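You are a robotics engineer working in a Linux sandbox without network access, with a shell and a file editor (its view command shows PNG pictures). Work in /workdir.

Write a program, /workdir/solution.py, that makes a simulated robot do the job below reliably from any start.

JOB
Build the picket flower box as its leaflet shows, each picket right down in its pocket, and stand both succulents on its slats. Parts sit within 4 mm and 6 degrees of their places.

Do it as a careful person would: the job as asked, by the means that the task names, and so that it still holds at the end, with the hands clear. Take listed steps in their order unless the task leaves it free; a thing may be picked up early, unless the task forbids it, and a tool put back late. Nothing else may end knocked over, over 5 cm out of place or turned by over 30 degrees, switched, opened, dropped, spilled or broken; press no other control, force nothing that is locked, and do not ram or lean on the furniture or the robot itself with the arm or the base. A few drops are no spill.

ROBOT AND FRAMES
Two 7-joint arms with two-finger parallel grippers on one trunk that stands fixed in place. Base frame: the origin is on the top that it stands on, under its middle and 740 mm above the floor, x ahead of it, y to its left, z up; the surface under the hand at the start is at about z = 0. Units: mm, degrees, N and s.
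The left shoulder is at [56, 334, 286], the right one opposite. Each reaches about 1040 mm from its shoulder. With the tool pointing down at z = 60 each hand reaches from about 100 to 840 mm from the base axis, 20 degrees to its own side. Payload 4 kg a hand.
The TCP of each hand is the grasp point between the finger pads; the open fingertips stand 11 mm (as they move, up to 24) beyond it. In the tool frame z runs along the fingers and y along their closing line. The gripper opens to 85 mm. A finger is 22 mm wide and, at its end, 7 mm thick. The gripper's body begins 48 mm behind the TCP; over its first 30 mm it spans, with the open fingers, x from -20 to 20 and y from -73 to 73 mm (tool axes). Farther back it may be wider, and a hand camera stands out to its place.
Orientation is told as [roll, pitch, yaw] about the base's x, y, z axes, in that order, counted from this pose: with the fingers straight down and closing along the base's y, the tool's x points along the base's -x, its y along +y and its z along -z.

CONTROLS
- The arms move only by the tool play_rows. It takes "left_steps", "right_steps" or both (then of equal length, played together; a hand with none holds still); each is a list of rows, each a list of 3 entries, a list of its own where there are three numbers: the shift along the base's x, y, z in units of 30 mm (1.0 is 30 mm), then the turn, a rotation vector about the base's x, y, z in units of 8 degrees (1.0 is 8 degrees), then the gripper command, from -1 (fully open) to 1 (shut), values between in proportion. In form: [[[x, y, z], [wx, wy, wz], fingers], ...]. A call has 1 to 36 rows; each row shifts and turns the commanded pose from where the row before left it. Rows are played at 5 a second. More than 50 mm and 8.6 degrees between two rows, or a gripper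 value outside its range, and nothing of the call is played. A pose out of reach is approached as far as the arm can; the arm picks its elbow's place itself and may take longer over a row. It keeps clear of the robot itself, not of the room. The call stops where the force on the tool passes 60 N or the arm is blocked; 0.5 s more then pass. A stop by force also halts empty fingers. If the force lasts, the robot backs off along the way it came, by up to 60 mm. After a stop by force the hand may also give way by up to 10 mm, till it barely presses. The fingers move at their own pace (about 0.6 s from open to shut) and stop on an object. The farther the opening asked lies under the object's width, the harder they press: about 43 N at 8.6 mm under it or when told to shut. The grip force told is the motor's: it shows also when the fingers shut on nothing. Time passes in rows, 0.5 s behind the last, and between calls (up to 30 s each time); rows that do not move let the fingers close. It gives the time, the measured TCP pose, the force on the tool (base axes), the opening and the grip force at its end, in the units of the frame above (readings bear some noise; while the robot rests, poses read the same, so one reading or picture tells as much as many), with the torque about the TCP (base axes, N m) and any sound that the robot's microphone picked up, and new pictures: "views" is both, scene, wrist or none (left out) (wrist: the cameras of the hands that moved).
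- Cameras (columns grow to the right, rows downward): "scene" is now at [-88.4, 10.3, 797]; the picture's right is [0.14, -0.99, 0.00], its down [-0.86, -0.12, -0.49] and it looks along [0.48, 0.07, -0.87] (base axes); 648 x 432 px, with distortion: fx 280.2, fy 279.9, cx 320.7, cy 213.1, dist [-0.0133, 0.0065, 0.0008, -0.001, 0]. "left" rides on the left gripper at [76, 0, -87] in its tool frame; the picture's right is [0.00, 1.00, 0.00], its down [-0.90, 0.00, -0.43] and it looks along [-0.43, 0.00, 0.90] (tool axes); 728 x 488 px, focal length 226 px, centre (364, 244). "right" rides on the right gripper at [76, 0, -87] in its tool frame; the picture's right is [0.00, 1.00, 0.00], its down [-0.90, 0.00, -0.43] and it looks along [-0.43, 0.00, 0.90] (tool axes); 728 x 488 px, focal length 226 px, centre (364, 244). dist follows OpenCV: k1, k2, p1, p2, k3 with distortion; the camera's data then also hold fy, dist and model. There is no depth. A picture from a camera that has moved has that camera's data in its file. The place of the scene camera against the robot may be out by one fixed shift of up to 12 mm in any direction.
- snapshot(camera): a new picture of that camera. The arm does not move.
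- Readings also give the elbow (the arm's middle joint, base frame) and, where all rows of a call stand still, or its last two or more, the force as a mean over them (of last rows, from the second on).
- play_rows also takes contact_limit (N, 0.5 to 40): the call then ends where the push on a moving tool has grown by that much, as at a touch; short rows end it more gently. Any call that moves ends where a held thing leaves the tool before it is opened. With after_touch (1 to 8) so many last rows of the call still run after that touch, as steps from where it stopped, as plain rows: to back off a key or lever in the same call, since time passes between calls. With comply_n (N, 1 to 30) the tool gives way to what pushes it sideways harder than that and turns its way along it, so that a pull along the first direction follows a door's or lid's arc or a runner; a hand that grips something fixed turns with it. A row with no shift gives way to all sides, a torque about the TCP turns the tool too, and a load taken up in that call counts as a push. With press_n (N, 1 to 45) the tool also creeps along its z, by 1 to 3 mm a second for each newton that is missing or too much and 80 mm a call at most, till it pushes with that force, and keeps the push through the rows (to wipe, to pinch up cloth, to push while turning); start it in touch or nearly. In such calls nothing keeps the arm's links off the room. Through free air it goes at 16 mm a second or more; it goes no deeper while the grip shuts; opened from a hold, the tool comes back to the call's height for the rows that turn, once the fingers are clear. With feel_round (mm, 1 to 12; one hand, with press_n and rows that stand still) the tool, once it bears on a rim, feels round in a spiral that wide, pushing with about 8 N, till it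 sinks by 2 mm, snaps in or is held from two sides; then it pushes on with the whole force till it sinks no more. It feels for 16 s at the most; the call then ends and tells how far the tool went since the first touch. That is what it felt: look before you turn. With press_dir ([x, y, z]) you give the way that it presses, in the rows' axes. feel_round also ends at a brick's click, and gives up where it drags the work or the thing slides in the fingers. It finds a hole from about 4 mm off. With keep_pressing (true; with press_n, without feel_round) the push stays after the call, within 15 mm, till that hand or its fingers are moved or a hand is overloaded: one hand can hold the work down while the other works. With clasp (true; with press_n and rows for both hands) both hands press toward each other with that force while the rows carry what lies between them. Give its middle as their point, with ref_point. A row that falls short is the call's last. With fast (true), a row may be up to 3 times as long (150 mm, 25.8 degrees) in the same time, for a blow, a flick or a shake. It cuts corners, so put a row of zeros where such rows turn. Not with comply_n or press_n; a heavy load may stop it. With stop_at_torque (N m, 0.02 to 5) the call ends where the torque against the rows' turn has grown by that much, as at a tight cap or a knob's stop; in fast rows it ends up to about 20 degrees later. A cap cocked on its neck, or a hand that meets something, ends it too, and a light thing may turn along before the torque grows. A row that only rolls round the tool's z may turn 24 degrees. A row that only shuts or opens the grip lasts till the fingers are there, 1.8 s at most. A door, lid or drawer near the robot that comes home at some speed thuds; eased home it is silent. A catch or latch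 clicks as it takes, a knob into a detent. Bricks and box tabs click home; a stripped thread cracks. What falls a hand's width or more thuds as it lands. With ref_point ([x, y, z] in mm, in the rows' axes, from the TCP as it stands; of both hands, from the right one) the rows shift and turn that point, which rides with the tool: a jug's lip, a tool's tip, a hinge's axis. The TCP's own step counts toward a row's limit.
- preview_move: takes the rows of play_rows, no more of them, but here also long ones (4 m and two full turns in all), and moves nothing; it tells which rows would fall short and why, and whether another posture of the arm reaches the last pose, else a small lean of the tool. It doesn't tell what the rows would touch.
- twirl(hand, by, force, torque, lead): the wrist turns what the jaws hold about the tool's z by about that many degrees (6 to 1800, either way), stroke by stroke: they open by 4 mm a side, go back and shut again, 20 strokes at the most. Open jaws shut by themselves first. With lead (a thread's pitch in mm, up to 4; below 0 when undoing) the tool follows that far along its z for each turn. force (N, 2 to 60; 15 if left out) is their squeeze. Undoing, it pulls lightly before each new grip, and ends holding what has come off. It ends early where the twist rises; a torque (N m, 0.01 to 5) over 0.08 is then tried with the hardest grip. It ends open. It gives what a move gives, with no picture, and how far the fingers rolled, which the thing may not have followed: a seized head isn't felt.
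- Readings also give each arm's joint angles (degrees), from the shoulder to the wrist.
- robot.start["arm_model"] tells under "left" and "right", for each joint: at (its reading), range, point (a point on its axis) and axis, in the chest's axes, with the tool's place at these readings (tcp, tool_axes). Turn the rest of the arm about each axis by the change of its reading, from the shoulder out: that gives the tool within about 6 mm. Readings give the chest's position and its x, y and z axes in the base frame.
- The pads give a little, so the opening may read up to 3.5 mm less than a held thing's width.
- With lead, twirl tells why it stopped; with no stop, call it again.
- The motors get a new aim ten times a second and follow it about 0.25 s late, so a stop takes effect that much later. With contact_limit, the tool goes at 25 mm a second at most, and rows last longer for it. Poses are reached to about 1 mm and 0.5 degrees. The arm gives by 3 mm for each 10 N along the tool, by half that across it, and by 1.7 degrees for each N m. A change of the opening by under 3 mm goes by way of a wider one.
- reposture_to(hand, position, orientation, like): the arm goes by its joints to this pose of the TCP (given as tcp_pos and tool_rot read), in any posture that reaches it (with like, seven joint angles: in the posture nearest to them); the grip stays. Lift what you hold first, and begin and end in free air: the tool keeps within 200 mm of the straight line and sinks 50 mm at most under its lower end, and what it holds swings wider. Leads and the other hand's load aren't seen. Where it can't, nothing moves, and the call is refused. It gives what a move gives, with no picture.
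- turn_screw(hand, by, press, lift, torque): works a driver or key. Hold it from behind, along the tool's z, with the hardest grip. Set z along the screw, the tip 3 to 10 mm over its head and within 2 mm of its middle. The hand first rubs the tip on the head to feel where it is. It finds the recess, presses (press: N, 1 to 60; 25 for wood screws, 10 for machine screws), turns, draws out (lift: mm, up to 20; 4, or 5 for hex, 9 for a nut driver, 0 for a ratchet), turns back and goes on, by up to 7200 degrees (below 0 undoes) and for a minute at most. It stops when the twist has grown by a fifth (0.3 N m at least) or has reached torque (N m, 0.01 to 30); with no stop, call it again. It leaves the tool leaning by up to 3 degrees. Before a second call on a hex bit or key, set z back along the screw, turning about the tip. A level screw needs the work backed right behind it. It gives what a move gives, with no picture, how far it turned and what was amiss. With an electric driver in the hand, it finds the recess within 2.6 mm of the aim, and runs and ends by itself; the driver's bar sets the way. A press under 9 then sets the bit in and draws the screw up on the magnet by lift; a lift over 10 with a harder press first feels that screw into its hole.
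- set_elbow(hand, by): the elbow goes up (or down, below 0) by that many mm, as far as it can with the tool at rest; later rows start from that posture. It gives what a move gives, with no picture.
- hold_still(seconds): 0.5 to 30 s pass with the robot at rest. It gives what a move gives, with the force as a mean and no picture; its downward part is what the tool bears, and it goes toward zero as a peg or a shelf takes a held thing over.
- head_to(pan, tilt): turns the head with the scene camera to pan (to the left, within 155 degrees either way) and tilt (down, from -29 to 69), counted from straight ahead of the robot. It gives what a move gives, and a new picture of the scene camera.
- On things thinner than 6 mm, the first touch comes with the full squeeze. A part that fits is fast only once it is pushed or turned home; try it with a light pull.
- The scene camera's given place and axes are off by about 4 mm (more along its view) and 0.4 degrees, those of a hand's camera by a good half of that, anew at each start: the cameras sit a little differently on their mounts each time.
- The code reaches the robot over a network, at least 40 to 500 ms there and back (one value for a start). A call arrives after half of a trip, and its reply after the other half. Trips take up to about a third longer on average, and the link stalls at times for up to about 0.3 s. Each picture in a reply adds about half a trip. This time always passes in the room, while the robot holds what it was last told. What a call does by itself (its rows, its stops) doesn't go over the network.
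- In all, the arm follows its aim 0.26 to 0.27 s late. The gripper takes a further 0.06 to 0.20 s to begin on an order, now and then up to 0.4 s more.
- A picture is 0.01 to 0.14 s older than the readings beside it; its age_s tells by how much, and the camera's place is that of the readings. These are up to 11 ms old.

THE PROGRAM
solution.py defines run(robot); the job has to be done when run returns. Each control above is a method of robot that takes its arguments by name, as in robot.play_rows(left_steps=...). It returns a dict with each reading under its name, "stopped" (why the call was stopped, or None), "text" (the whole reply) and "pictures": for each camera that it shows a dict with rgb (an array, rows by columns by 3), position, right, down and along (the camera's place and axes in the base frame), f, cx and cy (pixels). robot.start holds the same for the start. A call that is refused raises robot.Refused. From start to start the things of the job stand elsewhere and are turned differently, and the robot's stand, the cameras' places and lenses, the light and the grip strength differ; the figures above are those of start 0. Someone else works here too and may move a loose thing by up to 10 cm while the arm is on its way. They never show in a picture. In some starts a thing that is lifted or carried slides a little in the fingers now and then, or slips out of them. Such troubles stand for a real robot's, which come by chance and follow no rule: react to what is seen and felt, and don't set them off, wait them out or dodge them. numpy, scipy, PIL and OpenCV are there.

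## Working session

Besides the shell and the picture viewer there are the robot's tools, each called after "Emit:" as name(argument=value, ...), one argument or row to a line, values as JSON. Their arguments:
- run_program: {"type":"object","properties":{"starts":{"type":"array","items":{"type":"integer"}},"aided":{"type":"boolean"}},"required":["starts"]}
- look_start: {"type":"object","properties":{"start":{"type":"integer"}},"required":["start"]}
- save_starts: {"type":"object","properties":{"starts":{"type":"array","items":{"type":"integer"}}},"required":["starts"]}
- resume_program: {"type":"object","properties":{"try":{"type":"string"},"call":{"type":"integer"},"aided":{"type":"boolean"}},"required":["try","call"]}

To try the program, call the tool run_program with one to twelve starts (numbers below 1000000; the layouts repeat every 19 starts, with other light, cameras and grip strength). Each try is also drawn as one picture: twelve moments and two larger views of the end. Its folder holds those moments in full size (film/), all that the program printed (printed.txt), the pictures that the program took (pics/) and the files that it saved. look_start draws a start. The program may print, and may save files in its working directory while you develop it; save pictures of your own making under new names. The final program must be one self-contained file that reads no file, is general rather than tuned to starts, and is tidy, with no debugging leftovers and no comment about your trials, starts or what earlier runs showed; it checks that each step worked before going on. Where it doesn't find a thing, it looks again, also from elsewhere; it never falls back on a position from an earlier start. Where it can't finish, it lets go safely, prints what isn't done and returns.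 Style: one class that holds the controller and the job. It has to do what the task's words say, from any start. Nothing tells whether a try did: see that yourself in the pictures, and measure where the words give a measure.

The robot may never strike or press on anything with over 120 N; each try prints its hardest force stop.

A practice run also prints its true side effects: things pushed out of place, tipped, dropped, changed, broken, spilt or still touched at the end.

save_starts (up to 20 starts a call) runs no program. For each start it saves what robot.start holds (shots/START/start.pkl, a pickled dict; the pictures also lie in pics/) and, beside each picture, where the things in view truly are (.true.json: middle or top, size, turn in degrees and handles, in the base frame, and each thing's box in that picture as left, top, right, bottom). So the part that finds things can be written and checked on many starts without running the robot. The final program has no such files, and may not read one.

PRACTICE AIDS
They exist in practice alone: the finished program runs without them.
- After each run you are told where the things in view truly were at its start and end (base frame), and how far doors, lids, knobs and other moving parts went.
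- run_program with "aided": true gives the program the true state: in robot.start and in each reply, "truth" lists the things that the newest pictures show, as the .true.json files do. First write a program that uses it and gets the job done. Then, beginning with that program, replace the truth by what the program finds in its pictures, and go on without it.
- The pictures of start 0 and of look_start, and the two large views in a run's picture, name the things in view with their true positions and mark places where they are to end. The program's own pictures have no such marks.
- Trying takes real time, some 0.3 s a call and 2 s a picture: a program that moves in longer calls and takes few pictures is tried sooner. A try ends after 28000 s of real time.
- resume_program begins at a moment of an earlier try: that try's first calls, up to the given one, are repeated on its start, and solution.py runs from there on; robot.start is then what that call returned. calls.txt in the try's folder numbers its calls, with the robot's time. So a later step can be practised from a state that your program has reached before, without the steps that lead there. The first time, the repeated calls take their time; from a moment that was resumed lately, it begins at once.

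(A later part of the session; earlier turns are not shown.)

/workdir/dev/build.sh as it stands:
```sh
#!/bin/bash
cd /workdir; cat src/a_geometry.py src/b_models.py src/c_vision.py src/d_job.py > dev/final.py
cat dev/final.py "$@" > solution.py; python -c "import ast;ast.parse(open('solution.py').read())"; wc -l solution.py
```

```bash
cd /workdir; dev/build.sh; cat src/a_geometry.py src/b_models.py
```

```text
1770 solution.py
"""Builds the picket flower box and stands the two succulents on its slats.

Every part has a solid model. Its pose is found by matching the model's edges to the pictures;
grips and routes are chosen by testing them against the same models and the arms' joint ranges.
Lengths are in mm and angles in degrees; a pose is a 4 x 4 matrix.
"""
import contextlib
import functools
import itertools

import cv2
import numpy as np
from scipy.ndimage import gaussian_filter1d
from scipy.spatial import ConvexHull
from scipy.spatial.transform import Rotation

UP = np.array([0.0, 0.0, 1.0])


# ---------------------------------------------------------------- poses and solids

def spin(axis, degrees):
    """Pose that turns about the x, y or z axis."""
    c, s = np.cos(np.radians(degrees)), np.sin(np.radians(degrees))
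    i, j = {"x": (1, 2), "y": (2, 0), "z": (0, 1)}[axis]
    pose = np.eye(4)
    pose[i, i], pose[i, j], pose[j, i], pose[j, j] = c, -s, s, c
    return pose


def shift(x=0.0, y=0.0, z=0.0):
    pose = np.eye(4)
    pose[:3, 3] = x, y, z
    return pose


def nudge(change):
    """Pose from a shift and a rotation vector, six numbers in all."""
    pose = shift(*change[:3])
    pose[:3, :3] = cv2.Rodrigues(np.radians(np.asarray(change[3:], float)))[0]
    return pose


def inv(pose):
    back = np.eye(4)
    back[:3, :3] = pose[:3, :3].T
    back[:3, 3] = -pose[:3, :3].T @ pose[:3, 3]
    return back


def moved(pose, points):
    return np.asarray(points) @ pose[:3, :3].T + pose[:3, 3]


def placed(pose, point):
    """The pose's orientation at another point."""
    out = pose.copy()
    out[:3, 3] = point
    return out


def turn_between(a, b):
    """Rotation vector, in base axes, that takes orientation a to b."""
    return Rotation.from_matrix(b[:3, :3] @ a[:3, :3].T).as_rotvec(degrees=True)


def lean(pose):
    """Angle of the pose's z axis from the vertical line."""
    return np.degrees(np.arccos(min(1.0, abs(pose[2, 2]))))


def heading(vector):
    return np.degrees(np.arctan2(vector[1], vector[0]))


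def along(a, b, spacing, most=200):
    count = int(np.clip(round(np.linalg.norm(np.subtract(b, a)) / spacing), 1, most))
    return np.add(a, np.outer((np.arange(count) + 0.5) / count, np.subtract(b, a)))


def solid(corners, spacing=3.0, most=200):
    """Convex body: its corners, its face planes, and points on its edges with the faces there."""
    corners = np.array(corners, float)
    hull = ConvexHull(corners)
    _, first, face = np.unique(np.round(hull.equations, 4) + 0.0, axis=0, return_index=True,
                               return_inverse=True)
    planes, face = hull.equations[first], face.ravel()
    points, tangents, faces = [], [], []
    for i, neighbours in enumerate(hull.neighbors):
        for k, j in enumerate(neighbours):
            if face[i] < face[j]:
                a, b = corners[np.delete(hull.simplices[i], k)]
                points.append(along(a, b, spacing, most))
                tangents += [(b - a) / np.linalg.norm(b - a)] * len(points[-1])
                faces += [(face[i], face[j])] * len(points[-1])
    corners = corners[hull.vertices]
    return {"corners": corners, "planes": planes, "points": np.vstack(points),
            "tangents": np.array(tangents), "faces": np.array(faces),
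            "low": corners.min(0), "high": corners.max(0)}


def block(xs, ys, zs, spacing=5.0, most=200):
    return solid(list(itertools.product(xs, ys, zs)), spacing, most)


def turned(profile, sides=12, spacing=8.0):
    """Convex body of revolution about z, from (radius, z) pairs."""
    angles = np.arange(sides) * 2 * np.pi / sides
    return solid([(r * np.cos(a), r * np.sin(a), z) for r, z in profile for a in angles], spacing)


def posed(bodies, pose):
    out = []
    for body in bodies:
        corners, normals = moved(pose, body["corners"]), body["planes"][:, :3] @ pose[:3, :3].T
        out.append({"corners": corners, "points": moved(pose, body["points"]),
                    "planes": np.c_[normals, body["planes"][:, 3] - normals @ pose[:3, 3]],
                    "tangents": body["tangents"] @ pose[:3, :3].T, "faces": body["faces"],
                    "low": corners.min(0), "high": corners.max(0)})
    return out


def stacked(bodies):
    """Several solids in the form that the distance and sight tests take."""
    return {"planes": np.vstack([b["planes"] for b in bodies]).astype(np.float32),
            "starts": np.cumsum([0] + [len(b["planes"]) for b in bodies[:-1]]),
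            "points": np.vstack([np.vstack([b["points"], b["corners"]]) for b in bodies]),
            "low": np.min([b["low"] for b in bodies], axis=0),
            "high": np.max([b["high"] for b in bodies], axis=0)}


def distances(points, stack):
    """Distance of each point from the nearest solid; below 0 inside one."""
    if len(points) > 4000:
        return np.concatenate([distances(batch, stack) for batch in np.array_split(points, len(points) // 4000 + 1)])
    planes = stack["planes"]
    signed = planes[:, :3] @ np.asarray(points, np.float32).T + planes[:, 3:]
    return np.maximum.reduceat(signed, stack["starts"]).min(0)


def gap_between(stack, pose, bodies, limit=20.0):
    """Clearance, up to limit, between stacked solids at a pose and a list of solids."""
    points = moved(pose, stack["points"])
    low, high, back, least = points.min(0) - limit, points.max(0) + limit, inv(pose), limit
    for body in bodies:
        if (body["low"] > high).any() or (body["high"] < low).any():
            continue
        near = points[((points > body["low"] - least) & (points < body["high"] + least)).all(1)]
        if len(near):
            least = min(least, (body["planes"][:, :3] @ near.T + body["planes"][:, 3:]).max(0).min())
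        theirs = moved(back, np.vstack([body["points"], body["corners"]]))
        theirs = theirs[((theirs > stack["low"] - least) & (theirs < stack["high"] + least)).all(1)]
        if len(theirs):
            least = min(least, distances(theirs, stack).min())
    return float(least)


def first_hit(eye, rays, bodies, swell=0.0):
    """How many times its own length each ray runs until it enters a solid grown by swell."""
    nearest = np.full(len(rays), np.inf, np.float32)
    rays = np.asarray(rays, np.float32).T
    for body in bodies:
        planes = body["planes"].astype(np.float32)
        rate = planes[:, :3] @ rays
        rate[np.abs(rate) < 1e-6] = 1e-6
        cross = (swell - planes[:, :3] @ eye - planes[:, 3]).astype(np.float32)[:, None] / rate
        enter = np.where(rate < 0, cross, 0).max(0)
        leave = np.where(rate > 0, cross, np.inf).min(0)
        nearest = np.where((enter < leave) & (enter < nearest), enter, nearest)
    return nearest


def relief(bodies):
    """A function that gives the height of the solids' tops under points."""
    eye = np.array([0.0, 0.0, 1e5])
    grid = np.dstack([*np.meshgrid(np.arange(-400, 500, 4.0), np.arange(-700, 700, 4.0), indexing="ij"),
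                      np.zeros((225, 350))])
    tops = (eye[2] * (1 - first_hit(eye, grid.reshape(-1, 3) - eye, bodies).astype(float))).clip(0).reshape(225, 350)
    return lambda points: tops[((points[..., 0] + 402) // 4).astype(int).clip(0, 224),
                               ((points[..., 1] + 702) // 4).astype(int).clip(0, 349)]


# ---------------------------------------------------------------- the robot's shape and reach

SIDE = {"left": 1, "right": -1}
OTHER = {"left": "right", "right": "left"}
DOWN = np.diag([-1.0, 1.0, -1.0, 1.0])
SHOULDER = {hand: np.array([60.0, 330.0 * side, 286.0]) for hand, side in SIDE.items()}
UPPER_ARM, FOREARM, WRIST_TO_TCP, LINK_RADIUS = 420.8, 314.4, 309.5, 48.0
FULL_OPENING = 85.0
CAMERA = np.array([76.0, 0.0, -87.0])


def fingertip(opening):
    """How far the fingertips stand beyond the TCP."""
    return np.sqrt(57.5 ** 2 - (opening / 2 - 5.5) ** 2) - 33.0


def link(a, b, radius, half_width):
    ring = radius * np.array([(np.cos(t), np.sin(t)) for t in np.arange(8) * np.pi / 4])
    return solid([(x, *point) for x in (-half_width, half_width)
                  for point in np.vstack([ring + a, ring + b])], 9.0)


@functools.lru_cache(maxsize=None)
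def gripper(opening):
    """Solids of a gripper at an opening, in the tool frame; the camera's housing comes last."""
    half, tip = opening / 2, fingertip(opening)
    pivot = np.array([half + 7.5, tip - 44.5])
    knuckle = pivot + (18.0, -6.5)
    crank = np.array([56.0 + 0.1 * opening, -64.0 - 0.24 * opening])
    pad = [(x, half + y, tip - z) for x in (-11, 11) for y in (0, 7) for z in (0, 37.5)]
    back = [(x, half + y, tip - z) for x in (-7.5, 7.5)
            for y, z in ((7, 5), (11, 8), (13.5, 14), (14, 40), (7, 40))]
    finger = [solid(pad, 5.0), solid(back, 6.0), link(pivot, knuckle, 6.0, 13.0),
              link(pivot, (13.2, -77.5), 6.0, 19.5), link(knuckle, crank, 6.5, 14.0),
              link(crank, (30.6, -83.5), 7.0, 10.0)]
    palm = solid([(x, side * y, z) for x in (-16, 16) for side in (-1, 1)
                  for y, z in ((17, -48), (37, -78), (37, -100))], 8.0)
    return (finger + posed(finger, spin("z", 180))
            + [palm, turned([(39, -99), (41, -180)], spacing=15.0),
               block((30, 74), (-48, 48), (-172, -138), 12.0),
               solid([(x, y, z) for y in (-13, 13) for x, z in
                      ((66, -92), (88, -81), (99, -103), (77, -114), (35, -126), (35, -113))], 8.0)])


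@functools.lru_cache(maxsize=None)
def gripper_stack(opening):
    return stacked(gripper(opening))


def posture(hand, tool):
    """Joint angles, elbow and wrist of an arm that holds the tool pose with its elbow up."""
    wrist = tool[:3, 3] - WRIST_TO_TCP * tool[:3, 2]
    line = wrist - SHOULDER[hand]
    span = np.clip(np.linalg.norm(line), UPPER_ARM - FOREARM + 1, UPPER_ARM + FOREARM - 0.01)
    bend = np.degrees(np.arccos((span ** 2 - UPPER_ARM ** 2 - FOREARM ** 2) / (2 * UPPER_ARM * FOREARM)))
    lift = np.degrees(np.arctan2(np.hypot(*line[:2]), line[2])
                      - np.arccos((UPPER_ARM ** 2 + span ** 2 - FOREARM ** 2) / (2 * UPPER_ARM * span)))
    upper = spin("z", heading(line)) @ spin("y", lift)
    rest = inv(upper @ spin("y", bend)) @ tool
    roll = heading(rest[:3, 2])
    pitch = np.degrees(np.arccos(np.clip(rest[2, 2], -1, 1)))
    twist = heading(-(spin("y", -pitch) @ spin("z", -roll) @ rest)[:3, 0])
    side = SIDE[hand]
    joints = np.array([-side * heading(line), lift, 0.0, bend, side * roll, pitch, side * twist])
    return joints, SHOULDER[hand] + UPPER_ARM * upper[:3, 2], wrist


def tool_at(hand, joints):
    """The tool pose that belongs to joint angles given by posture."""
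    side = SIDE[hand]
    return (shift(*SHOULDER[hand]) @ spin("z", -side * joints[0]) @ spin("y", joints[1]) @ shift(z=UPPER_ARM)
            @ spin("y", joints[3]) @ shift(z=FOREARM) @ spin("z", side * joints[4]) @ spin("y", joints[5])
            @ spin("z", side * joints[6] + 180) @ shift(z=WRIST_TO_TCP))


def joint_room(hand, tool):
    """Degrees left to the nearest bound of the ranges in which the arm moves calmly."""
    joints, _, wrist = posture(hand, tool)
    return min(130 - abs(joints[0]), 110 - joints[1], 140 - joints[3], joints[3] - 25, 140 - abs(joints[4]),
               112 - joints[5], joints[5] - 15, 158 - abs(joints[6]),
               (np.hypot(*(wrist - SHOULDER[hand])[:2]) - 110) / 4)


def arm_line(hand, tool, elbow):
    """The ends of an arm's links, from its foot to the gripper."""
    return np.array([SHOULDER[hand] * (1, 1, 0), SHOULDER[hand], elbow,
                     tool[:3, 3] - WRIST_TO_TCP * tool[:3, 2], tool[:3, 3] - 170 * tool[:3, 2]])


def tube(a, b):
    ball = np.array([p for p in itertools.product((-1, 0, 1), repeat=3) if np.abs(p).sum() == 2]) * 0.8
    return solid(np.vstack([a + LINK_RADIUS * ball, b + LINK_RADIUS * ball]), 30.0)


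def crowds_column(points):
    """Whether points of a gripper, in the base frame, lie in the room kept free round the arms' feet."""
    low = points[points[:, 2] < 330]
    return any((np.hypot(*(low - shoulder)[:, :2].T) < 70).any() for shoulder in SHOULDER.values())


def straight(start, end):
    """The straight way between two poses, as a function of the share of the way."""
    turn = turn_between(start, end)
    return lambda share: placed(nudge(np.r_[0, 0, 0, share * turn]) @ start,
                                start[:3, 3] + share * (end[:3, 3] - start[:3, 3]))


def paced(way, step):
    """Poses along a way, at most step apart, that set off and arrive gently."""
    marks = [way(share) for share in np.linspace(0, 1, 13)]
    pace = max(max(np.linalg.norm(b[:3, 3] - a[:3, 3]) / step, np.linalg.norm(turn_between(a, b)) / 7.5)
               for a, b in zip(marks, marks[1:]))
    count = max(1, int(np.ceil(12 * pace)))
    lengths = np.ones(count) if count < 3 else np.r_[0.4, 0.75, np.ones(count - 2), 0.7, 0.35]
    return [way(share) for share in np.cumsum(lengths) / lengths.sum()]

# ---------------------------------------------------------------- the kit

BOARD_TOP, RACK_TOP, POCKET_FLOOR, POCKET_RIM, NOTCH_SEAT, NOTCH_RIM = 12.0, 38.0, 22.0, 64.0, 66.0, 74.0
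PICKET_LENGTH = {"green": 170.0, "pine": 142.0, "white": 116.0}
PICKET_WIDTH, PICKET_THICKNESS, PICKET_POINT = 50.0, 12.0, 24.0
SLAT_LENGTH, SLAT_WIDTH, SLAT_THICKNESS = 175.0, 28.0, 14.0
POT_RADIUS, POT_HEIGHT = 28.5, 56.0
RACK_Y, RACK_SLOTS = 205.0, (-71.0, -13.0, 45.0, 103.0, 161.0)
BOARD_X, BOARD_Y = (-115.0, 205.0), (-380.0, 380.0)
TABLE_X, TABLE_Y = (-385.0, 455.0), (-675.0, 675.0)
BOTH = (-1, 1)


def model(bodies, colour, foliage=(), rims_from=None):
    """What the cameras can match of a thing: points on its edges and on its faces, in mixed order.

    With rims_from, only the level edges from that height up, where the top drops away, are kept.
    """
    solids = [*bodies, *foliage]
    whole, edges, skin = stacked(solids), [], []
    for body in bodies:
        points, tangents, faces = body["points"], body["tangents"], body["faces"]
        free = distances(points, whole) > -0.2
        if rims_from is not None:
            across = np.cross(tangents, UP)
            drop = np.max([distances(points + side * across - UP, whole) for side in BOTH], axis=0)
            free &= (points[:, 2] >= rims_from) & (np.abs(tangents[:, 2]) < 0.1) & (drop > 0.5) \
                & (distances(points + UP, whole) > -0.1)
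        edges.append(np.c_[points, tangents, body["planes"][faces].reshape(-1, 8)][free])
        for face, plane in enumerate(body["planes"]):
            rim = points[(faces == face).any(1)]
            inner = rim + 0.5 * (rim.mean(0) - rim)
            inner = inner[distances(inner + 2 * plane[:3], whole) > 1.0]
            skin.append(np.c_[inner, np.tile(plane, (len(inner), 1))])
    mix = np.random.default_rng(0).permutation
    return {"bodies": solids, "stack": whole, "colour": colour, "middle": (whole["low"] + whole["high"]) / 2,
            "edges": mix(np.vstack(edges)), "skin": mix(np.vstack(skin))}


def picket(kind):
    """The origin is the middle of the foot; x runs along the width and z up to the point."""
    length, half = PICKET_LENGTH[kind], PICKET_WIDTH / 2
    shape = [(-half, 0), (half, 0), (-half, length - PICKET_POINT), (half, length - PICKET_POINT), (0, length)]
    return model([solid([(x, y * PICKET_THICKNESS / 2, z) for x, z in shape for y in BOTH], 1.6, 26)], kind)


def slat(bevel=0.0):
    """The origin is the middle of the underside; x runs along the length. The bevels, if any, are left out."""
    return model([block((-SLAT_LENGTH / 2, SLAT_LENGTH / 2), (-SLAT_WIDTH / 2, SLAT_WIDTH / 2),
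                        (bevel, SLAT_THICKNESS - bevel), 1.4, 32)], "slat")


def pot():
    """Body, collar, soil and plant. The origin is the middle of the base; z runs up to the plant."""
    profiles = ([(19.9, 0), (26.5, 42)], [(28.1, 42), (POT_RADIUS, POT_HEIGHT)],
                [(24.9, POT_HEIGHT - 2), (24.9, POT_HEIGHT)])
    return model([turned(profile, 32, 4.0) for profile in profiles], "clay",
                 [turned([(24, POT_HEIGHT - 1), (24, 63), (10, 72)], 8)])


def frame():
    """The origin lies on the table under the frame's middle; y runs along its long sides."""
    def span(sign, a, b):
        return sign * a, sign * b

    def part(xs, ys, top, bottom=POCKET_FLOOR):
        return block(xs, ys, (bottom, top), 3.0)

    bodies = [part((-75.6, 75.6), (-105, 105), POCKET_FLOOR, BOARD_TOP)]
    for a in BOTH:
        bodies += [part(span(a, 75.6, 84.5), (-114, 114), POCKET_RIM, BOARD_TOP),
                   part((-75.6, 75.6), span(a, 105, 114), POCKET_RIM, BOARD_TOP),
                   part(span(a, 52, 62), (-91.5, 91.5), NOTCH_RIM),
                   part((-52, 52), span(a, 79.5, 88.5), NOTCH_SEAT),
                   part((-52, 52), span(a, 88.5, 91.5), NOTCH_RIM),
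                   part((-7.9, 7.9), span(a, 79.5, 88.5), NOTCH_RIM, NOTCH_SEAT),
                   part((-3.5, 3.5), span(a, 91.5, 105), POCKET_RIM)]
        for b in BOTH:
            bodies += [part(span(a, 62, 75.6), span(b, 25.8, 32.8), POCKET_RIM),
                       part(span(a, 62, 75.6), span(b, 84.4, 105), POCKET_RIM),
                       part(span(a, 55.1, 62), span(b, 91.5, 105), POCKET_RIM),
                       part(span(a, 38, 52), span(b, 79.5, 88.5), NOTCH_RIM, NOTCH_SEAT)]
    return model(bodies, "pine", rims_from=POCKET_RIM)


def rack():
    """The origin lies on the table, level with the frame's middle; x runs along the rack."""
    ends = [-96.5, *(x + side * 6.8 for x in RACK_SLOTS for side in BOTH), 187.0]
    bodies = [block((ends[0], ends[-1]), (a * 25.8, a * 36), (BOARD_TOP, RACK_TOP), 3.0) for a in BOTH]
    bodies += [block(xs, (-25.8, 25.8), (BOARD_TOP, RACK_TOP), 3.0) for xs in zip(ends[::2], ends[1::2])]
    return model(bodies, "pine", rims_from=RACK_TOP)


def leaflet():
    """The folded card; the origin lies on the table under its ridge, which runs along y."""
    return model([solid([(side * x, y, z) for x, z in ((96.5, 0), (1, 265)) for side in BOTH for y in (-210, 210)],
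                        10.0)], None)


MODELS = {**{kind: picket(kind) for kind in PICKET_LENGTH}, "slat": slat(), "slat core": slat(1.3), "pot": pot(),
          "frame": frame(), "rack": rack(), "leaflet": leaflet(),
          "board": model([block(BOARD_X, BOARD_Y, (0, BOARD_TOP), 10.0)], None, rims_from=BOARD_TOP)}


def resting(kind):
    """The attitudes in which a part can rest on a level surface, its middle over the origin."""
    if kind == "pot":
        turns = [np.eye(4), spin("y", 79)]
    elif kind == "slat":
        turns = [np.eye(4), spin("x", 90)]
    else:
        turns = [np.eye(4), spin("x", 90), spin("y", 90)]
    thing = MODELS[kind]
    return [shift(*-moved(turn, thing["middle"])[:2], -moved(turn, thing["stack"]["points"])[:, 2].min()) @ turn
            for turn in turns]


def solids_of(kind, pose):
    return posed(MODELS[kind]["bodies"], pose)


def overlaps(kind, pose, stack):
    """Whether a part at a pose would stand several millimetres deep in the stacked solids."""
    skin = MODELS[kind]["skin"][:300]
    return distances(moved(pose, skin[:, :3] - 3 * skin[:, 3:6]), stack).min() < -1.5


def is_propped(kind, pose, bodies):
    """Whether a part at a pose touches something higher than its lowest point, and sinks into nothing."""
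    stack = MODELS[kind]["stack"]
    lowest = moved(pose, stack["points"])[:, 2].min()
    return gap_between(stack, pose, bodies) > -4 \
        and gap_between(stack, pose, [body for body in bodies if body["high"][2] > lowest + 4]) < 4


def middle_of(kind, pose):
    return pose[..., :3, :3] @ MODELS[kind]["middle"] + pose[..., :3, 3]


def seat(kind, pose, depth=0.0, aside=(0, 0)):
    """A place for a part: its pose, how deep it sinks in there, and the step from there to bare board."""
    return {"kind": kind, "pose": pose, "depth": depth, "aside": np.array([*aside, 0.0])}


def missing(kind):
    """A part that has yet to be found."""
    return {"kind": kind, "pose": np.eye(4), "lost": True, "seat": None}


def leaflet_seats():
    """The places of the parts, in the order of the leaflet's steps."""
    deep, across = POCKET_RIM - POCKET_FLOOR, spin("z", 90)
    return ([seat("slat", shift(23 * a, 0, NOTCH_SEAT) @ across, NOTCH_RIM - NOTCH_SEAT) for a in (1, -1)]
            + [seat("green", shift(68.8 * a, 0, POCKET_FLOOR) @ across, deep, (32 * a, 0)) for a in (1, -1)]
            + [seat("pine", shift(68.8 * a, 58.6 * b, POCKET_FLOOR) @ across, deep, (32 * a, 0))
               for b in (-1, 1) for a in (1, -1)]
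            + [seat("white", shift(29.3 * a, 98.3 * b, POCKET_FLOOR), deep, (0, 40 * b)) for b in (1, -1) for a in BOTH]
            + [seat("pot", shift(0, 40 * b, NOTCH_SEAT + SLAT_THICKNESS)) for b in (1, -1)])


def rack_seats(kind):
    return [seat(kind, shift(x, RACK_Y * side, BOARD_TOP) @ spin("z", 90), RACK_TOP - BOARD_TOP, (0, 80 * side))
            for side in BOTH for x in RACK_SLOTS]


def on_board(points, margin=0.0):
    return (points[..., 0] > BOARD_X[0] - margin) & (points[..., 0] < BOARD_X[1] + margin) \
        & (np.abs(points[..., 1]) < BOARD_Y[1] + margin)


RACKS = [body for side in BOTH for body in solids_of("rack", shift(y=RACK_Y * side))]
CLEATS = [block((a * 55, a * 95), (b * 85, b * 124.5), (BOARD_TOP, 24), 10.0) for a in BOTH for b in BOTH]
SURROUNDINGS = [block(TABLE_X, TABLE_Y, (-40, 0), 400.0),
                block((-900, 900), (TABLE_Y[1], TABLE_Y[1] + 300), (-40, 1200), 400.0),
                block((TABLE_X[1], TABLE_X[1] + 300), (-1200, 900), (-40, 200), 400.0)]
BENCH = MODELS["board"]["bodies"] + RACKS + CLEATS


# ---------------------------------------------------------------- ways to hold the parts

def grips(kind):
    """Ways to hold a part: a cost, the tool's pose in the part's frame, the width held, and whether it is exact.

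    Only an exact grip guides the part well enough to put it into notches.
    """
    over = spin("x", 180)

    def grip(cost, point, turn, width, back=0.0, exact=True):
        return {"cost": cost, "pose": shift(*point) @ turn @ shift(z=-back), "width": width, "exact": exact}

    def corner(width, tilt):
        """How far the pads reach beyond the TCP in a direction that leans from the tool's axis."""
        return fingertip(width) * abs(np.cos(np.radians(tilt))) + 11 * abs(np.sin(np.radians(tilt)))

    if kind == "pot":
        return ([grip(0, (0, 0, POT_HEIGHT - 4), over @ spin("y", tilt), 2 * POT_RADIUS - 0.5)
                 for tilt in range(-135, 136, 15)]
                + [grip(80, (0, 0, 12), over @ spin("y", side * tilt), 44.5, 9.0)
                   for side in BOTH for tilt in range(45, 121, 15)])
    if kind == "slat":
        return [grip(0.5 * abs(x) + 15 * rise, (x - 18 * np.sin(np.radians(tilt)), 0, corner(SLAT_WIDTH, tilt) + rise),
                     over @ spin("y", tilt), SLAT_WIDTH, exact=abs(x) <= 20 and rise < 3)
                for x in range(-60, 61, 10) for tilt in range(-36, 37, 12) for rise in (2.5, 6)]
    length, edgewise = PICKET_LENGTH[kind], spin("z", 90) @ over
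    sideways = [side * tilt for side in BOTH for tilt in range(45, 136, 15)]
    return ([grip(0, (0, 0, length - 22), over @ spin("y", tilt), PICKET_THICKNESS) for tilt in range(-36, 37, 12)]
            + [grip(40, (0, 0, z), over @ spin("y", tilt), PICKET_THICKNESS, 12.0)
               for z in (length - 35, length / 2, 25) for tilt in sideways]
            + [grip(90 - 10 * depth + 0.2 * abs(length - 45 - z), (0, 0, z), edgewise @ spin("y", tilt), PICKET_WIDTH,
                    (corner(PICKET_WIDTH, 90 - abs(tilt)) - depth) / abs(np.sin(np.radians(tilt))))
               for z in (length - 45, length / 2, 25) for tilt in sideways for depth in (4, 1.5)])


KINDS = ("green", "pine", "white", "slat", "pot")
GRIPS = {kind: grips(kind) for kind in KINDS}
SYMMETRIES = {kind: [spin("z", yaw) for yaw in range(0, 360, 15 if kind == "pot" else 180)] for kind in KINDS}
```

```bash
cd /workdir; cat src/c_vision.py
```

```text
# ---------------------------------------------------------------- pictures

EDGE_CONTRAST = 0.012
# Log ratios of red and of blue to green, against the frame's wood; their tolerance; the least brightness.
COLOURS = {"green": (-0.48, -0.10, 0.15, -1.5), "pine": (-0.02, 0.0, 0.065, -0.7),
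           "slat": (-0.06, 0.055, 0.06, -0.6), "white": (-0.15, 0.18, 0.075, -0.15),
           "clay": (0.31, 0.0, 0.15, -1.5)}


def make_view(picture, screens=()):
    """A picture with its camera; screens are solids of the robot that stand in its way."""
    pose = shift(*picture["position"])
    pose[:3, :3] = Rotation.from_matrix(
        np.array([picture["right"], picture["down"], picture["along"]], float).T).as_matrix()
    return {"given": pose, "pose": pose, "screens": list(screens),
            "focal": np.array([picture["f"], picture.get("fy", picture["f"])], float),
            "centre": np.array([picture["cx"], picture["cy"]], float),
            "radial": np.array(picture.get("dist", (0, 0))[:2], float),
            "image": np.sqrt(np.asarray(picture["rgb"], np.float32) / 255)}


def project(view, points):
    """Pixels of points, and their depths; the depth is infinite where they miss the picture."""
    local = moved(inv(view["pose"]), points)
    depth = local[..., 2]
    flat = local[..., :2] / np.maximum(depth, 1.0)[..., None]
    squared = np.minimum((flat ** 2).sum(-1, keepdims=True), 4.0)
    pixels = flat * (1 + squared * (view["radial"][0] + squared * view["radial"][1])) * view["focal"] \
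        + view["centre"]
    height, width = view["image"].shape[:2]
    inside = (depth > 20) & ((pixels > 4) & (pixels < (width - 5, height - 5))).all(-1)
    return pixels, np.where(inside, depth, np.inf)


def showing(edges, eyes):
    """Which edge points form a visible crease or the outline, for eyes in the thing's frame."""
    a, b = (eyes @ edges[:, k:k + 3].T + edges[:, k + 3] for k in (6, 10))
    steep = 0.06 * np.linalg.norm(eyes, axis=-1, keepdims=True)
    sharp = (edges[:, 6:9] * edges[:, 10:13]).sum(1) < 0.8
    return ((a > 0) != (b > 0)) | ((a > steep) & (b > steep) & sharp)


def on_outline(edges, eyes):
    """Which edge points lie on the outline, for eyes in the thing's frame."""
    return (eyes @ edges[:, 6:9].T + edges[:, 9] > 0) != (eyes @ edges[:, 10:13].T + edges[:, 13] > 0)


def visible_edges(view, thing, pose, others):
    """Indices of the thing's edge points that the camera can see."""
    eye = moved(inv(pose), view["pose"][:3, 3])
    index = np.flatnonzero(showing(thing["edges"], eye))
    index = index[first_hit(eye, thing["edges"][index, :3] - eye, thing["bodies"], -0.4) > 1]
    points, eye = moved(pose, thing["edges"][index, :3]), view["pose"][:3, 3]
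    return index[np.isfinite(project(view, points)[1]) & (first_hit(eye, points - eye, others, -0.3) > 1)
                 & (first_hit(eye, points - eye, view["screens"], 1.0) > 1)]


def match_edges(view, points, tangents, reach):
    """Pixel offsets, along the normals, from model edges to the picture's nearest clear edges."""
    pixels = project(view, points)[0]
    ahead = project(view, points + tangents)[0] - pixels
    ahead /= np.linalg.norm(ahead, axis=1, keepdims=True) + 1e-9
    normals = ahead[:, ::-1] * (-1, 1)
    steps = np.arange(-reach - 1.5, reach + 1.51, 0.25)
    profile = 0
    for sideways in (-1.2, 0.0, 1.2):
        grid = (pixels[:, None] + steps[:, None] * normals[:, None] + sideways * ahead[:, None]).astype(np.float32)
        profile = profile + cv2.remap(view["image"], grid, None, cv2.INTER_CUBIC, borderMode=cv2.BORDER_REPLICATE)
    slope = np.linalg.norm(gaussian_filter1d(profile, 2.4, axis=1, order=1), axis=2) * 4 / 3
    peak = (slope >= np.roll(slope, 1, 1)) & (slope > np.roll(slope, -1, 1)) & (np.abs(steps) <= reach)
    merit = np.where(peak & (slope > EDGE_CONTRAST), slope * np.exp(-0.5 * (steps / (0.6 * reach)) ** 2), 0)
    best, rows = merit.argmax(1).clip(1, len(steps) - 2), np.arange(len(points))
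    a, b, c = (slope[rows, best + k] for k in (-1, 0, 1))
    offsets = steps[best] + 0.125 * (a - c) / np.minimum(a - 2 * b + c, -1e-9)
    return np.where(merit.max(1) > 0, offsets, np.nan), normals


def fit(thing, pose, views, others, spread, axes=np.eye(4), reaches=(5, 3, 2, 1.5, 1.5), camera_spread=None):
    """Moves the thing's model onto the pictures' edges.

    spread holds the likely errors of the pose: three shifts and three turns, in the given axes.
    With camera_spread the mount of the camera that took all the views is corrected as well.
    Returns the pose, the share of visible edge points that match, and how many full views they make.
    """
    scale = np.r_[spread, np.zeros(6) if camera_spread is None else camera_spread]
    total, support, seen = np.zeros(12), 0.0, 0.0
    for reach in reaches:
        slopes, errors, count = [], [], 0
        for view in views:
            edges = thing["edges"][visible_edges(view, thing, pose, others)]
            count += len(edges)
            if len(edges) < 3:
                continue
            points = moved(pose, edges[:, :3])
            offsets, normals = match_edges(view, points, edges[:, 3:6] @ pose[:3, :3].T, reach)
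            good = np.isfinite(offsets)
            points, normals = points[good], normals[good] * view["focal"]
            local = moved(inv(view["pose"]), points)
            pull = np.c_[normals, -(normals * local[:, :2]).sum(1) / local[:, 2]] / local[:, 2:]
            world = pull @ view["pose"][:3, :3].T
            slopes.append(np.c_[world @ axes[:3, :3], np.radians(np.cross(points - pose[:3, 3], world)) @ axes[:3, :3],
                                -pull, np.radians(np.cross(pull, local))] * scale)
            errors.append(offsets[good])
        if not errors:
            return pose, 0.0, 0.0
        slopes, errors, step = np.vstack(slopes), np.concatenate(errors), np.zeros(12)
        for _ in range(5):
            weights = 1 / (1 + ((errors - slopes @ step) / (0.3 * reach)) ** 2)
            weighted = slopes.T * weights * 0.5
            step = np.linalg.solve(weighted @ slopes + np.eye(12), weighted @ errors - total)
        total += step
        change = step * scale
        pose = placed(nudge(np.r_[0, 0, 0, axes[:3, :3] @ change[3:6]]) @ pose, pose[:3, 3] + axes[:3, :3] @ change[:3])
        for view in views:
            view["pose"] = view["pose"] @ nudge(change[6:])
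        support = (np.abs(errors - slopes @ step) < 1.0).sum() / count
        seen = count / max(showing(thing["edges"], moved(inv(pose), v["pose"][:3, 3])).sum() for v in views)
    return pose, float(support), float(seen)


def skin_colours(view, thing, pose, others):
    """Log colours of the thing's faces where the camera can see them."""
    eye = view["pose"][:3, 3]
    local = moved(inv(pose), eye)
    skin = thing["skin"][thing["skin"][:, 3:6] @ local + thing["skin"][:, 6] > 0.15 * np.linalg.norm(local)]
    points = moved(pose, skin[:, :3])
    pixels, depth = project(view, points)
    u, v = np.round(pixels[np.isfinite(depth) & (first_hit(eye, points - eye, [*others, *view["screens"]], 1.0) > 1)]
                    ).astype(int).T
    return log_colours(view)[v, u]


def log_colours(view):
    if "logs" not in view:
        logs = 2 * np.log(cv2.GaussianBlur(view["image"], (0, 0), 0.8) + 0.01)
        view["logs"] = np.dstack([logs[..., 0] - logs[..., 1], logs[..., 2] - logs[..., 1], logs[..., 1]])
    return view["logs"]


def likeness(view, logs, colour):
    """How well log colours agree with a named colour, from 0 to 1. What is overexposed passes for white."""
    red, blue, tolerance, floor = COLOURS[colour]
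    blank = (logs[..., 2] > -0.03) & (logs[..., 1] > -0.08) & (colour == "white")
    logs = logs - view["wood"]
    off = ((logs[..., 0] - red) ** 2 + (logs[..., 1] - blue) ** 2) / tolerance ** 2
    return np.maximum(blank, np.clip(1.5 - 0.6 * off, 0, 1) * np.clip(1 + 5 * (logs[..., 2] - floor), 0, 1))


def match(kind, pose, spread, views, others):
    """Fits a part to views. Gives its pose, the share of its edges that match, and how well its colour does."""
    thing = MODELS[kind]
    pose, support, seen = fit(thing, pose, views, others, spread, reaches=(4, 3, 2, 1.5))
    tints = np.concatenate([likeness(view, skin_colours(view, thing, pose, others), thing["colour"]) for view in views])
    return pose, support * (seen > 0.2), tints.mean() if len(tints) > 10 else 1.0


def rim_contrast(view, pose):
    """How much more like clay the picture is on the rim of a pot at a pose than just outside it."""
    eye, angles, means = view["pose"][:3, 3], np.arange(48) * np.pi / 24, []
    for radius in (POT_RADIUS - 1.6, POT_RADIUS + 2.4):
        points = moved(pose, np.c_[radius * np.cos(angles), radius * np.sin(angles), np.full(48, POT_HEIGHT)])
        pixels, depth = project(view, points)
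        seen = np.isfinite(depth) & (first_hit(eye, points - eye, view["screens"], 1.0) > 1) \
            & (first_hit(eye, points - eye, solids_of("pot", pose)[:2], -0.5) > 1)
        u, v = np.round(pixels[seen]).astype(int).T
        means.append(likeness(view, log_colours(view)[v, u], "clay").mean() if seen.sum() > 3 else 0.0)
    return means[0] - means[1]


def edge_runs(view):
    """For eight directions, how clearly an edge runs that way near each pixel."""
    if "runs" not in view:
        smooth = cv2.GaussianBlur(view["image"], (0, 0), 0.7)
        du, dv = (cv2.Sobel(smooth, cv2.CV_32F, k, 1 - k, scale=1 / 8) for k in (1, 0))
        slopes = [np.linalg.norm(dv * float(np.cos(angle)) - du * float(np.sin(angle)), axis=2)
                  for angle in np.arange(8) * np.pi / 8]
        runs = [np.clip((slopes[k] - 1.5 * slopes[k - 4]) / (2 * EDGE_CONTRAST) - 0.15, 0, 1) for k in range(8)]
        view["runs"] = np.array([cv2.GaussianBlur(run, (0, 0), 1.3) * 1.3 for run in runs]).clip(0, 1)
    return view["runs"]


def depth_map(view, bodies):
    """For every fourth pixel, the depth of the nearest solid and its number."""
    height, width = view["image"].shape[:2]
    flat = (np.dstack(np.meshgrid(np.arange(1.5, width + 2, 4), np.arange(1.5, height + 2, 4)))
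            - view["centre"]) / view["focal"]
    rays = np.dstack([flat, np.ones(flat.shape[:2])]).reshape(-1, 3) @ view["pose"][:3, :3].T
    layers = np.array([first_hit(view["pose"][:3, 3], rays, solids).reshape(flat.shape[:2])
                       for solids in (view["screens"], *([body] for body in bodies))])
    return layers.min(0), layers.argmin(0)


def sample(view, depths, points):
    """Pixels of points, their whole columns and rows, and which of them no known solid hides."""
    pixels, depth = project(view, points)
    u, v = np.moveaxis(np.where(np.isfinite(depth)[..., None], pixels + 0.5, 0).astype(int), -1, 0)
    return pixels, u, v, np.isfinite(depth) & (depth < depths[v // 4, u // 4] + 8)


def direction(step):
    """Which of the eight directions of edge_runs a step in the picture takes."""
    return np.round(np.arctan2(step[..., 1], step[..., 0]) * 8 / np.pi).astype(int) % 8


def known_runs(view, depths, bodies):
    """For eight directions, the pixels near which an edge of the solids runs that way."""
    marks = np.zeros_like(edge_runs(view))
    if bodies:
        points, tangents = (np.vstack([body[key] for body in bodies]) for key in ("points", "tangents"))
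        pixels, u, v, seen = sample(view, depths, points + np.arange(-4, 5, 2)[:, None, None] * tangents)
        way = np.broadcast_to(direction(pixels[3] - pixels[1]), u.shape)
        marks[way[seen], v[seen], u[seen]] = 1
    return np.array([cv2.dilate(mark, np.ones((3, 3))) for mark in marks])


def evidence(thing, views, others):
    """For each view: the view, the depths of known solids, its edges, and its likeness to the thing's colour.

    Edges and colours that the known solids account for count for little.
    """
    maps = []
    for view in views:
        (depths, owners), runs, tint = depth_map(view, others), edge_runs(view), None
        if thing["colour"]:
            known, tint = known_runs(view, depths, others), likeness(view, log_colours(view), thing["colour"])
            coarse = cv2.resize(tint, owners.shape[::-1], interpolation=cv2.INTER_AREA)
            usual = np.bincount(owners.ravel(), coarse.ravel()) / np.bincount(owners.ravel()).clip(1)
            usual = cv2.resize(usual[owners], tint.shape[::-1])
            bare = cv2.GaussianBlur((runs * known).max(0), (0, 0), 2.0)
            tint = tint * (1 - 0.45 * usual) * (1 - bare)
            runs = np.minimum(runs, 1 - 0.6 * known)
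        maps.append((view, depths, runs, tint))
    return maps


def rate(thing, poses, view, depths, runs, tint, detail):
    """For many poses of a thing, how far the picture's edges and colours speak for each."""
    eyes = np.einsum("nji,nj->ni", poses[:, :3, :3], view["pose"][:3, 3] - poses[:, :3, 3])

    def seen_at(points):
        return sample(view, depths, points @ poses[:, :3, :3].transpose(0, 2, 1) + poses[:, None, :3, 3])

    edges = thing["edges"][:detail * (3 if thing["colour"] == "clay" else 1)]
    facing = showing(edges, eyes)
    pixels, u, v, seen = seen_at(edges[:, :3])
    way = direction(seen_at(edges[:, :3] + edges[:, 3:6])[0] - pixels)
    merit = ((runs[way, v, u] - 0.3) * (facing & seen)).sum(1) / facing.sum(1).clip(1)
    if tint is not None:
        outward = edges[:, :3] - thing["middle"]
        outward -= edges[:, 3:6] * (outward * edges[:, 3:6]).sum(1, keepdims=True)
        outline = on_outline(edges, eyes)
        _, u, v, seen = seen_at(edges[:, :3] + 7 * outward / np.linalg.norm(outward, axis=1, keepdims=True))
        merit -= ((tint[v, u] - 0.5).clip(0) * (outline & seen)).sum(1) / outline.sum(1).clip(1)
        skin = thing["skin"][:detail]
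        facing = eyes @ skin[:, 3:6].T + skin[:, 6] > 0.15 * np.linalg.norm(eyes, axis=1, keepdims=True)
        _, u, v, seen = seen_at(skin[:, :3])
        merit += ((tint[v, u] - 0.55) * (facing & seen)).sum(1) / facing.sum(1).clip(1)
    return merit


def merit_of(thing, poses, maps, detail):
    return np.concatenate([np.mean([rate(thing, batch, *layers, detail) for layers in maps], axis=0)
                           for batch in np.array_split(poses, len(poses) // 3000 + 1)])


def tinted(points, maps, blur):
    """Which points have the wanted colour near them in most of the views that show them."""
    votes = np.zeros(len(points))
    for view, depths, _, tint in maps:
        _, u, v, seen = sample(view, depths, points)
        near = cv2.dilate(cv2.blur(tint, (3, 3)), np.ones((blur, blur)))[v, u] > 0.4
        votes += np.where(near, 1.0, -0.9) * seen
    return votes > 0


def search(thing, seeds, maps, spread):
    """The best distinct poses near the seeds, by random steps that shrink; spread is in base axes."""
    chance = np.random.default_rng(1)

    def leaders(poses, detail, keep):
        order = np.argsort(-merit_of(thing, poses, maps, detail))
        cells = np.c_[(poses[:, :3, :3] @ thing["middle"] + poses[:, :3, 3]) // (3 * spread[0]),
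                      np.round(1.5 * poses[:, :3, 2]),
                      np.round(2 * np.abs(poses[:, :3, 0]) * (thing["colour"] != "clay"))]
        return poses[order[np.sort(np.unique(cells[order], axis=0, return_index=True)[1])[:keep]]]

    poses = leaders(seeds, 30, 150)
    for size, detail, keep in ((1.0, 60, 80), (0.6, 90, 40), (0.4, 150, 20), (0.25, 250, 12), (0.15, 250, 8)):
        tries = np.repeat(poses, 30, axis=0)
        steps = chance.normal(size=(len(tries), 6)) * spread * size
        steps[::30] = 0
        middles = tries[:, :3, :3] @ thing["middle"] + tries[:, :3, 3]
        tries[:, :3, :3] = Rotation.from_rotvec(steps[:, 3:], degrees=True).as_matrix() @ tries[:, :3, :3]
        tries[:, :3, 3] = middles + steps[:, :3] - tries[:, :3, :3] @ thing["middle"]
        poses = leaders(tries, detail, keep)
    return poses


def locate(thing, seeds, views, spread):
    """The best poses of a large thing, by its edges alone."""
    plain = {**thing, "colour": None}
    return search(plain, seeds, evidence(plain, views, []), spread)


def grid_poses(attitudes, xs, ys, yaws):
    """Every attitude, turned by every yaw, at every point of a grid."""
    turns = np.array([spin("z", yaw) @ attitude for attitude in attitudes for yaw in yaws])
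    places = np.array([(x, y, 0.0) for x in xs for y in ys])
    poses = np.tile(turns, (len(places), 1, 1))
    poses[:, :3, 3] += np.repeat(places, len(turns), axis=0)
    return poses


def picket_ends(kind, pose, view, tool, stiffness):
    """Pose of a picket held by its faces, from the rows in which its foot, shoulder and point show.

    The camera sees such a picket edge-on, along the picture's middle column. The foot stands against
    a plain ground; at the point, which lies in the gripper's soft shadow, only sharp steps count.
    stiffness is the cost of each millimetre by which it is taken to have slid along the fingers.
    """
    length, half = PICKET_LENGTH[kind], PICKET_WIDTH / 2 * np.sign((inv(tool) @ pose)[0, 0])
    marks = moved(inv(tool) @ pose, [(half, 0, 0), (half, 0, length - PICKET_POINT), (0, 0, length),
                                     (-half, 0, length - PICKET_POINT)])
    shifts = np.array([(x, 0, z) for x in np.arange(-7, 7.1, 0.5) for z in np.arange(-8, 28, 0.5)])
    swings = np.arange(-12, 12.01, 0.12)
    turns = np.array([shift(z=6) @ spin("y", swing) @ shift(z=-6) for swing in swings])
    points = marks @ turns[:, :3, :3].transpose(0, 2, 1) + turns[:, None, :3, 3] + shifts[:, None, None]
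    foot, shoulder, point, beyond = np.moveaxis(project(view, moved(tool, points))[0][..., 1], -1, 0)
    column = project(view, moved(tool, marks))[0][:, 0].mean()
    rows = np.arange(0, len(view["image"]), 0.25, dtype=np.float32)
    grid = np.dstack(np.meshgrid(column + np.arange(-2.5, 3), rows)).astype(np.float32)
    profile = cv2.remap(view["image"], grid, None, cv2.INTER_CUBIC, borderMode=cv2.BORDER_REPLICATE).mean(1)
    fine, medium, coarse = (4 * gaussian_filter1d(profile, blur, axis=0, order=1) for blur in (3.2, 8, 14))
    contrast = np.sqrt(np.clip((fine * medium).sum(1), 0, None))
    step = np.clip(np.linalg.norm(fine, axis=1) - 1.2 * np.linalg.norm(coarse, axis=1), 0, None)
    strength = step / (step + 0.02) * np.where(medium.sum(1) > 0, 1, 0.6)
    crossed = np.cumsum(np.clip(step / 0.012 - 1, 0, 1) * (step >= np.roll(step, 1)) * (step > np.roll(step, -1)))
    slide_cost = np.abs(shifts) @ (0.08, 0, stiffness) + 0.15 * np.clip(-1.5 - shifts[:, 2], 0, None)
    merit = (3 * np.interp(foot, rows, contrast / (contrast + 0.04))
             + np.interp(np.maximum(point, beyond), rows, strength)
             + 0.3 * np.interp(shoulder, rows, step / (step + 0.015))
             - 0.5 * np.clip(np.interp(point - 2, rows, crossed) - np.interp(shoulder + 3, rows, crossed), 0, 1)
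             - slide_cost[:, None] - 0.08 * np.abs(swings))
    i, j = np.unravel_index(merit.argmax(), merit.shape)
    return tool @ shift(*shifts[i]) @ turns[j] @ inv(tool) @ pose
```

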